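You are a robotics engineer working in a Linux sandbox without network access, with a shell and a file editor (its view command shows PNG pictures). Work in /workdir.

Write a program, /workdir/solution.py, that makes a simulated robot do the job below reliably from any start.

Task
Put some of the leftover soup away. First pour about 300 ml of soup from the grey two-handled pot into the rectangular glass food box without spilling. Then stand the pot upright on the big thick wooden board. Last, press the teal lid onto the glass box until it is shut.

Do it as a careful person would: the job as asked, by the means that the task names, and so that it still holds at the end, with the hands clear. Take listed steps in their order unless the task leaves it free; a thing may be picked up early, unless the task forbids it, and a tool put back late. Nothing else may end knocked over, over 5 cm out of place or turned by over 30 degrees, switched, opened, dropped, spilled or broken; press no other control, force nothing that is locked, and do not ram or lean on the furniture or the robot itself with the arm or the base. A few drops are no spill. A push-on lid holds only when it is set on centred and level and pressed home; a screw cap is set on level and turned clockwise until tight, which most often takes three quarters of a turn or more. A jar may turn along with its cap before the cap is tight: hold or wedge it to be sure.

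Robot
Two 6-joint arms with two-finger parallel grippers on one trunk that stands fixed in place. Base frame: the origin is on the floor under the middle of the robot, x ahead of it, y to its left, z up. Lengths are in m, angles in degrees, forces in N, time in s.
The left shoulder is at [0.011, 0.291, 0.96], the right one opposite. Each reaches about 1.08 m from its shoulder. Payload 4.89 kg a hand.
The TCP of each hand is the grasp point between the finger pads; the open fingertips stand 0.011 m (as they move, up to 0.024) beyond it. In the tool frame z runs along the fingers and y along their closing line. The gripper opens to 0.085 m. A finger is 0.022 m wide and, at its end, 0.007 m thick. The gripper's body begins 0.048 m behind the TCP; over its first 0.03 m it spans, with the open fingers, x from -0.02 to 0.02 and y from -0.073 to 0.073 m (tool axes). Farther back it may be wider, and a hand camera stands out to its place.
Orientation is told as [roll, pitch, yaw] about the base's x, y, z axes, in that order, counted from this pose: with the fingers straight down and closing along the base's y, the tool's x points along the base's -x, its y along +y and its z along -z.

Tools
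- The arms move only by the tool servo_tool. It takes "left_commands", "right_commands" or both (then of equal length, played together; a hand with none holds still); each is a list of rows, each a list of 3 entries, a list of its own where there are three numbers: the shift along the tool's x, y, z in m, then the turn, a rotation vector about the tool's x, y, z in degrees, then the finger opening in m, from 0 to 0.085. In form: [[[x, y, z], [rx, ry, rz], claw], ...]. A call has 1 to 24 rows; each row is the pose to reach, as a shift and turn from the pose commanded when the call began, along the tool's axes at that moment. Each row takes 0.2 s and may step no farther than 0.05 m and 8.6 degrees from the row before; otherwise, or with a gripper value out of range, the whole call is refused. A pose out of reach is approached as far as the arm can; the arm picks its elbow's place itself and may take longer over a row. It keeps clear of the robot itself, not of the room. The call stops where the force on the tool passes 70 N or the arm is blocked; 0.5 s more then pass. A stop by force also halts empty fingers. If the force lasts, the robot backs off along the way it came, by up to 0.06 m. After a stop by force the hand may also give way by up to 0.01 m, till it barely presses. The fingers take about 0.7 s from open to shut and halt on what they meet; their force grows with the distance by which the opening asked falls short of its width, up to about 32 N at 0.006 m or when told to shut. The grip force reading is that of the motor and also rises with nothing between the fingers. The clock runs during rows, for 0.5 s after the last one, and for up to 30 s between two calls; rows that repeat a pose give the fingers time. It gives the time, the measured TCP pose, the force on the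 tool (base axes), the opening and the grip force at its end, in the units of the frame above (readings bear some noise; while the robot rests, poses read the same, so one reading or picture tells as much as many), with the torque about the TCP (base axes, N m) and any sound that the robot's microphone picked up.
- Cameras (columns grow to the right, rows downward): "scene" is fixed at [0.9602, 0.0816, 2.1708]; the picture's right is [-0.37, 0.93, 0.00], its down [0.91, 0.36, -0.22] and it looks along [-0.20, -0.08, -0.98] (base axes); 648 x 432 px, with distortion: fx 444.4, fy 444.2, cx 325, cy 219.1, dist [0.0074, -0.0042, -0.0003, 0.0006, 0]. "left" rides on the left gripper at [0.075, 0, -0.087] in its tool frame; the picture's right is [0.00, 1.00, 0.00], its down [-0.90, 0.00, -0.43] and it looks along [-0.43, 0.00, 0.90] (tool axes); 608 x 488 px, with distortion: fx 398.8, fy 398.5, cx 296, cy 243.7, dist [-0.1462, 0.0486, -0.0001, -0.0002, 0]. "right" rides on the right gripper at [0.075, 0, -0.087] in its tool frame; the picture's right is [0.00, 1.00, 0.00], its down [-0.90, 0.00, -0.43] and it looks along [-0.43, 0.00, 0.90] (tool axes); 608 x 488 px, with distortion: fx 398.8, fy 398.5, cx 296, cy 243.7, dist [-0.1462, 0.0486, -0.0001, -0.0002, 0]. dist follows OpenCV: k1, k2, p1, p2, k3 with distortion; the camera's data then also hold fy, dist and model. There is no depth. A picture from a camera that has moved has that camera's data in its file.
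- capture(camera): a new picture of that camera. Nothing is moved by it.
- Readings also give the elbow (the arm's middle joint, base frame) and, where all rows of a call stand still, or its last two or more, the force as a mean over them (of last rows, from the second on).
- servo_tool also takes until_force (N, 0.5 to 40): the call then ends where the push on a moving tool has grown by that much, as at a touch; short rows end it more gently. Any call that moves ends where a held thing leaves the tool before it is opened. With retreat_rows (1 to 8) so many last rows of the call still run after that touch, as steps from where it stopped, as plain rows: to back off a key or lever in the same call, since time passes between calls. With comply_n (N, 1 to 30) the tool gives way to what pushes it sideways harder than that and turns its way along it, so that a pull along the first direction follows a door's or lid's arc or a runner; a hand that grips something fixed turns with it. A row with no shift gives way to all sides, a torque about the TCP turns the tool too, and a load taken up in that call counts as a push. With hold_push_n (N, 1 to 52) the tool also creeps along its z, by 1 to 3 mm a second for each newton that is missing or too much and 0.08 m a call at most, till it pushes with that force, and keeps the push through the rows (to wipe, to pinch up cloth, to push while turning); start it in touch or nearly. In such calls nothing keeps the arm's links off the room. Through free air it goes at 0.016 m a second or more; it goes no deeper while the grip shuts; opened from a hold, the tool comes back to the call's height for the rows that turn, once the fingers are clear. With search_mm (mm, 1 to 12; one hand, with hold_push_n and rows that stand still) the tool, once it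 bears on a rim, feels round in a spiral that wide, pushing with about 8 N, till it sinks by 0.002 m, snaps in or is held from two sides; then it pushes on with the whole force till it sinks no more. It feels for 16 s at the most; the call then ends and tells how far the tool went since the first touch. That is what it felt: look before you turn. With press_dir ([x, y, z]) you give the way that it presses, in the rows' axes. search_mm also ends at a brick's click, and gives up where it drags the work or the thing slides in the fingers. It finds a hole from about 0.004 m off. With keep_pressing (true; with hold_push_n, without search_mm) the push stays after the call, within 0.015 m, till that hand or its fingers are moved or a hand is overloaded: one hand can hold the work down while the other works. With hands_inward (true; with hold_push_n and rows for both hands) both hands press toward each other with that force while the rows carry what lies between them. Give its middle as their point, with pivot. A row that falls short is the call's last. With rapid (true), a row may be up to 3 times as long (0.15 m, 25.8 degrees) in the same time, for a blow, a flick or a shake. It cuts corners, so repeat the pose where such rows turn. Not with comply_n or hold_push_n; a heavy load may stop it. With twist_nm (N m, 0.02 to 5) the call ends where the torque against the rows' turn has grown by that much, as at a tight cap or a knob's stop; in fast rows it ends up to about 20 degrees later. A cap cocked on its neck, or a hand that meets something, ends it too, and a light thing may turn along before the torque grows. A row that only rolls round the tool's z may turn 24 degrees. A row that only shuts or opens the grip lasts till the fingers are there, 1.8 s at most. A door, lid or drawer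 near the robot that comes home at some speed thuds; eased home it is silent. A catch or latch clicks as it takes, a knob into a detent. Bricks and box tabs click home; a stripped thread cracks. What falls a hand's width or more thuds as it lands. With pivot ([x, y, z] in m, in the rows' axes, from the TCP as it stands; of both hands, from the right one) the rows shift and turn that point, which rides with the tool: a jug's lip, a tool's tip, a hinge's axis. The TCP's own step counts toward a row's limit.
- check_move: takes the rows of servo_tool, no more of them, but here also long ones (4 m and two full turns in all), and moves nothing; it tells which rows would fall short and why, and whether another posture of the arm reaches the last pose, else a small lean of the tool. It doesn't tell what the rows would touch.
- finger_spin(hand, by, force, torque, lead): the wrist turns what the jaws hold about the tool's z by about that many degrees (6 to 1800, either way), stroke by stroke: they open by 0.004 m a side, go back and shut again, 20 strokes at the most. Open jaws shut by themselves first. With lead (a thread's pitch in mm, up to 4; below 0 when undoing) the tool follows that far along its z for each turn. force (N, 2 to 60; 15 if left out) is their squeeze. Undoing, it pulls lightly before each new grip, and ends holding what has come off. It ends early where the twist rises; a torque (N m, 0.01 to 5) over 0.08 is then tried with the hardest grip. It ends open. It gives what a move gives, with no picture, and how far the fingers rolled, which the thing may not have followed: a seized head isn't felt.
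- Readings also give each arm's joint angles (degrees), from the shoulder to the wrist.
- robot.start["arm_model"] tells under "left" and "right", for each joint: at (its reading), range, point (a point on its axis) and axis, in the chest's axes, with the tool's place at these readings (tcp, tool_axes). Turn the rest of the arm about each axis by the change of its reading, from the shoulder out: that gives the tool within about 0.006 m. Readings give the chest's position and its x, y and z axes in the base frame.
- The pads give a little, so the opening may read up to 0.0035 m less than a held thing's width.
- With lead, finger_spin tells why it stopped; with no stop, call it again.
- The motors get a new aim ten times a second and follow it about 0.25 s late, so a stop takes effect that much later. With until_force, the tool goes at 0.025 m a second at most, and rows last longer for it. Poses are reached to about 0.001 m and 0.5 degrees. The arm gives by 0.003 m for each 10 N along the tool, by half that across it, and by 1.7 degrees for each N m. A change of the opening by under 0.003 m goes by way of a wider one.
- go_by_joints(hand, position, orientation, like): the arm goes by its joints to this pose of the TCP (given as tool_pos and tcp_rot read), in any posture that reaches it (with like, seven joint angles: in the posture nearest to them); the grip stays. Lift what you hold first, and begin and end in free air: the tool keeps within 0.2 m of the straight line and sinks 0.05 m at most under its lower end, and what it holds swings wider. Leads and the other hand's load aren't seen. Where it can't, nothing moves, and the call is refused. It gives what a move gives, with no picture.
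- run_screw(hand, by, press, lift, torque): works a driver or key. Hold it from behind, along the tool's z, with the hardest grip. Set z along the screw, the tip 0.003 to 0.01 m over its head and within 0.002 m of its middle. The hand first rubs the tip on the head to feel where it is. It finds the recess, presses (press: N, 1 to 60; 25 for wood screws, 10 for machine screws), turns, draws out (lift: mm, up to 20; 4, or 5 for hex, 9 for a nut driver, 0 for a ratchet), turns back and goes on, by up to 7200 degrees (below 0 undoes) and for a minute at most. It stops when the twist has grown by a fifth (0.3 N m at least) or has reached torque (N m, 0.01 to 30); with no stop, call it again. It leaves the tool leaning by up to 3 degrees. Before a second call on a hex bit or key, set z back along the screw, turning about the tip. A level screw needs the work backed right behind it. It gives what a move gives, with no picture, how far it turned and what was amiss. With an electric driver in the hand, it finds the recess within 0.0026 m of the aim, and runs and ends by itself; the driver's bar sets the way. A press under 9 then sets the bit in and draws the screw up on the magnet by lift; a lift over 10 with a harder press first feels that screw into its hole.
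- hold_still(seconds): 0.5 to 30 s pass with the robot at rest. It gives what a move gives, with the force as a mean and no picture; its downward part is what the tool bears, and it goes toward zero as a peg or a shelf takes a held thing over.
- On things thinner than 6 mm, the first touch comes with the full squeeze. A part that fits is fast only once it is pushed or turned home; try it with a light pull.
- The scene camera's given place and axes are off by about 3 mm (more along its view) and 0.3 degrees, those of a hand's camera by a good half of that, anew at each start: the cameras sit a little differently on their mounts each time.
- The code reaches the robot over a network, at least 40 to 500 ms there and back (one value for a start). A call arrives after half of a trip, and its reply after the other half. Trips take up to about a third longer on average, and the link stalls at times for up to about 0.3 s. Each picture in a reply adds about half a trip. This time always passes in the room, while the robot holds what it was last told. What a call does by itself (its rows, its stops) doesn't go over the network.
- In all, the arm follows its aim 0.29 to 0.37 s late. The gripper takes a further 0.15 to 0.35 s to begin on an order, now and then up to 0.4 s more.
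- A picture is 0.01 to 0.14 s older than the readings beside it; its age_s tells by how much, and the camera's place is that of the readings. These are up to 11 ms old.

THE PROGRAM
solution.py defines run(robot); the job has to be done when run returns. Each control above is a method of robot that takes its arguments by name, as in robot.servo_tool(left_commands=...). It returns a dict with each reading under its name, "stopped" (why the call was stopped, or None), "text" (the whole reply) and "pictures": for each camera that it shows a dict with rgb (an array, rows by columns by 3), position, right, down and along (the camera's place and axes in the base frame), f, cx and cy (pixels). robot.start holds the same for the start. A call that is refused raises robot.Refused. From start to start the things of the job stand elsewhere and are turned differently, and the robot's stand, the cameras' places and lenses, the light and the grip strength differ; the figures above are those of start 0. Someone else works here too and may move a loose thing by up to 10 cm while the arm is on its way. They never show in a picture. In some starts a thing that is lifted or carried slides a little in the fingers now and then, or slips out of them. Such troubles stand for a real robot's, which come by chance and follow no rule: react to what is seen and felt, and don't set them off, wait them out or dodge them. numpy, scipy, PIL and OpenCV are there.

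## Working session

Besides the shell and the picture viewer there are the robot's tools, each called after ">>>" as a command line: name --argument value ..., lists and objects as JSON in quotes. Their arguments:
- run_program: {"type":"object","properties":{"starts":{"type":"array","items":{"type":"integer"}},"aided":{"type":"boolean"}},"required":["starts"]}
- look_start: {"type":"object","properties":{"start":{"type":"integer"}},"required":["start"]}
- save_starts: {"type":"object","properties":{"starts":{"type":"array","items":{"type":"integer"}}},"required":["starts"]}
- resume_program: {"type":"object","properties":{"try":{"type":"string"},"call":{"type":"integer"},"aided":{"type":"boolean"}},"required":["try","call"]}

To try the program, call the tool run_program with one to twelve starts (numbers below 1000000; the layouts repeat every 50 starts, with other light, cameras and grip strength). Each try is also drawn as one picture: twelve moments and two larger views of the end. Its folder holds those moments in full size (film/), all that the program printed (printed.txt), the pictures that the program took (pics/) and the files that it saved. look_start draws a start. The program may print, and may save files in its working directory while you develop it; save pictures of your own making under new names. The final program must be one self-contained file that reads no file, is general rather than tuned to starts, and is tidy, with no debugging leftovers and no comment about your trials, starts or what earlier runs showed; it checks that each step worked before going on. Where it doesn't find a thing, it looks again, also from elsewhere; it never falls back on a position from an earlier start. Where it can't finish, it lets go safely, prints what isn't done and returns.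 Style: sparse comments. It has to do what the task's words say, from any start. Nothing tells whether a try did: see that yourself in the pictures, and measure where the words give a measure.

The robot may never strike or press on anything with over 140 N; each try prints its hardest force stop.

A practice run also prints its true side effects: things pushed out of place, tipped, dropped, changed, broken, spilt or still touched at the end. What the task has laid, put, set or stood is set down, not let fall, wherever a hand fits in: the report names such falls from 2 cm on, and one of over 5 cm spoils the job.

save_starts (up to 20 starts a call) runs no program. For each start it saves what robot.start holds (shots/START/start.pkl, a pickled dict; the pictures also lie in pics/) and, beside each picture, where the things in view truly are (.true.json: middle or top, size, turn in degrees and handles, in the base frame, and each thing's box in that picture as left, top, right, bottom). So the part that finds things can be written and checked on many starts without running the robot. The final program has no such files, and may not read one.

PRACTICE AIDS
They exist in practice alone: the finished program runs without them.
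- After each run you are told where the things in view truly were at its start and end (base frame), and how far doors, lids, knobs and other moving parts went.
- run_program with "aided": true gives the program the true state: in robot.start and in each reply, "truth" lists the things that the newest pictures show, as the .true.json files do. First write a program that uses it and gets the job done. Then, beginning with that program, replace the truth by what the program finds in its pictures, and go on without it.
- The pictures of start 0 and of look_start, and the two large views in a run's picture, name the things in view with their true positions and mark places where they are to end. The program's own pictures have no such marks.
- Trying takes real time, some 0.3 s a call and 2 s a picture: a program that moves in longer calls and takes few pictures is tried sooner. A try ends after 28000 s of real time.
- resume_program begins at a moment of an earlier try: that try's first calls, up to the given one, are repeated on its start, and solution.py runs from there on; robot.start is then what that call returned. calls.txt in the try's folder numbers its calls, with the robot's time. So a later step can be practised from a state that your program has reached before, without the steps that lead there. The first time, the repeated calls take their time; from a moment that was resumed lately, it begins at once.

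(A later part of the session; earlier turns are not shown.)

```bash
cd /workdir && cmp solution.py runs/030_start49/solution.py && cmp solution.py runs/029_start607/solution.py && echo identical; grep -nE "open\(|truth|pickle|import " solution.py; cat runs/029_*/printed.txt runs/030_*/printed.txt | sort | uniq -c
```

```text
identical
2:import contextlib
3:import itertools
5:import cv2
6:import numpy as np
7:from scipy.spatial.transform import Rotation
      2 Done, with about 288 ml in the box.
      1 Done, with about 289 ml in the box.
      2 Done, with about 293 ml in the box.
      2 Done, with about 295 ml in the box.
      2 Done, with about 296 ml in the box.
      1 Done, with about 298 ml in the box.
      3 Done, with about 299 ml in the box.
      2 Done, with about 300 ml in the box.
      1 Done, with about 301 ml in the box.
      1 Done, with about 303 ml in the box.
      1 Done, with about 304 ml in the box.
      1 Done, with about 305 ml in the box.
      1 Done, with about 306 ml in the box.
      2 Done, with about 310 ml in the box.
```

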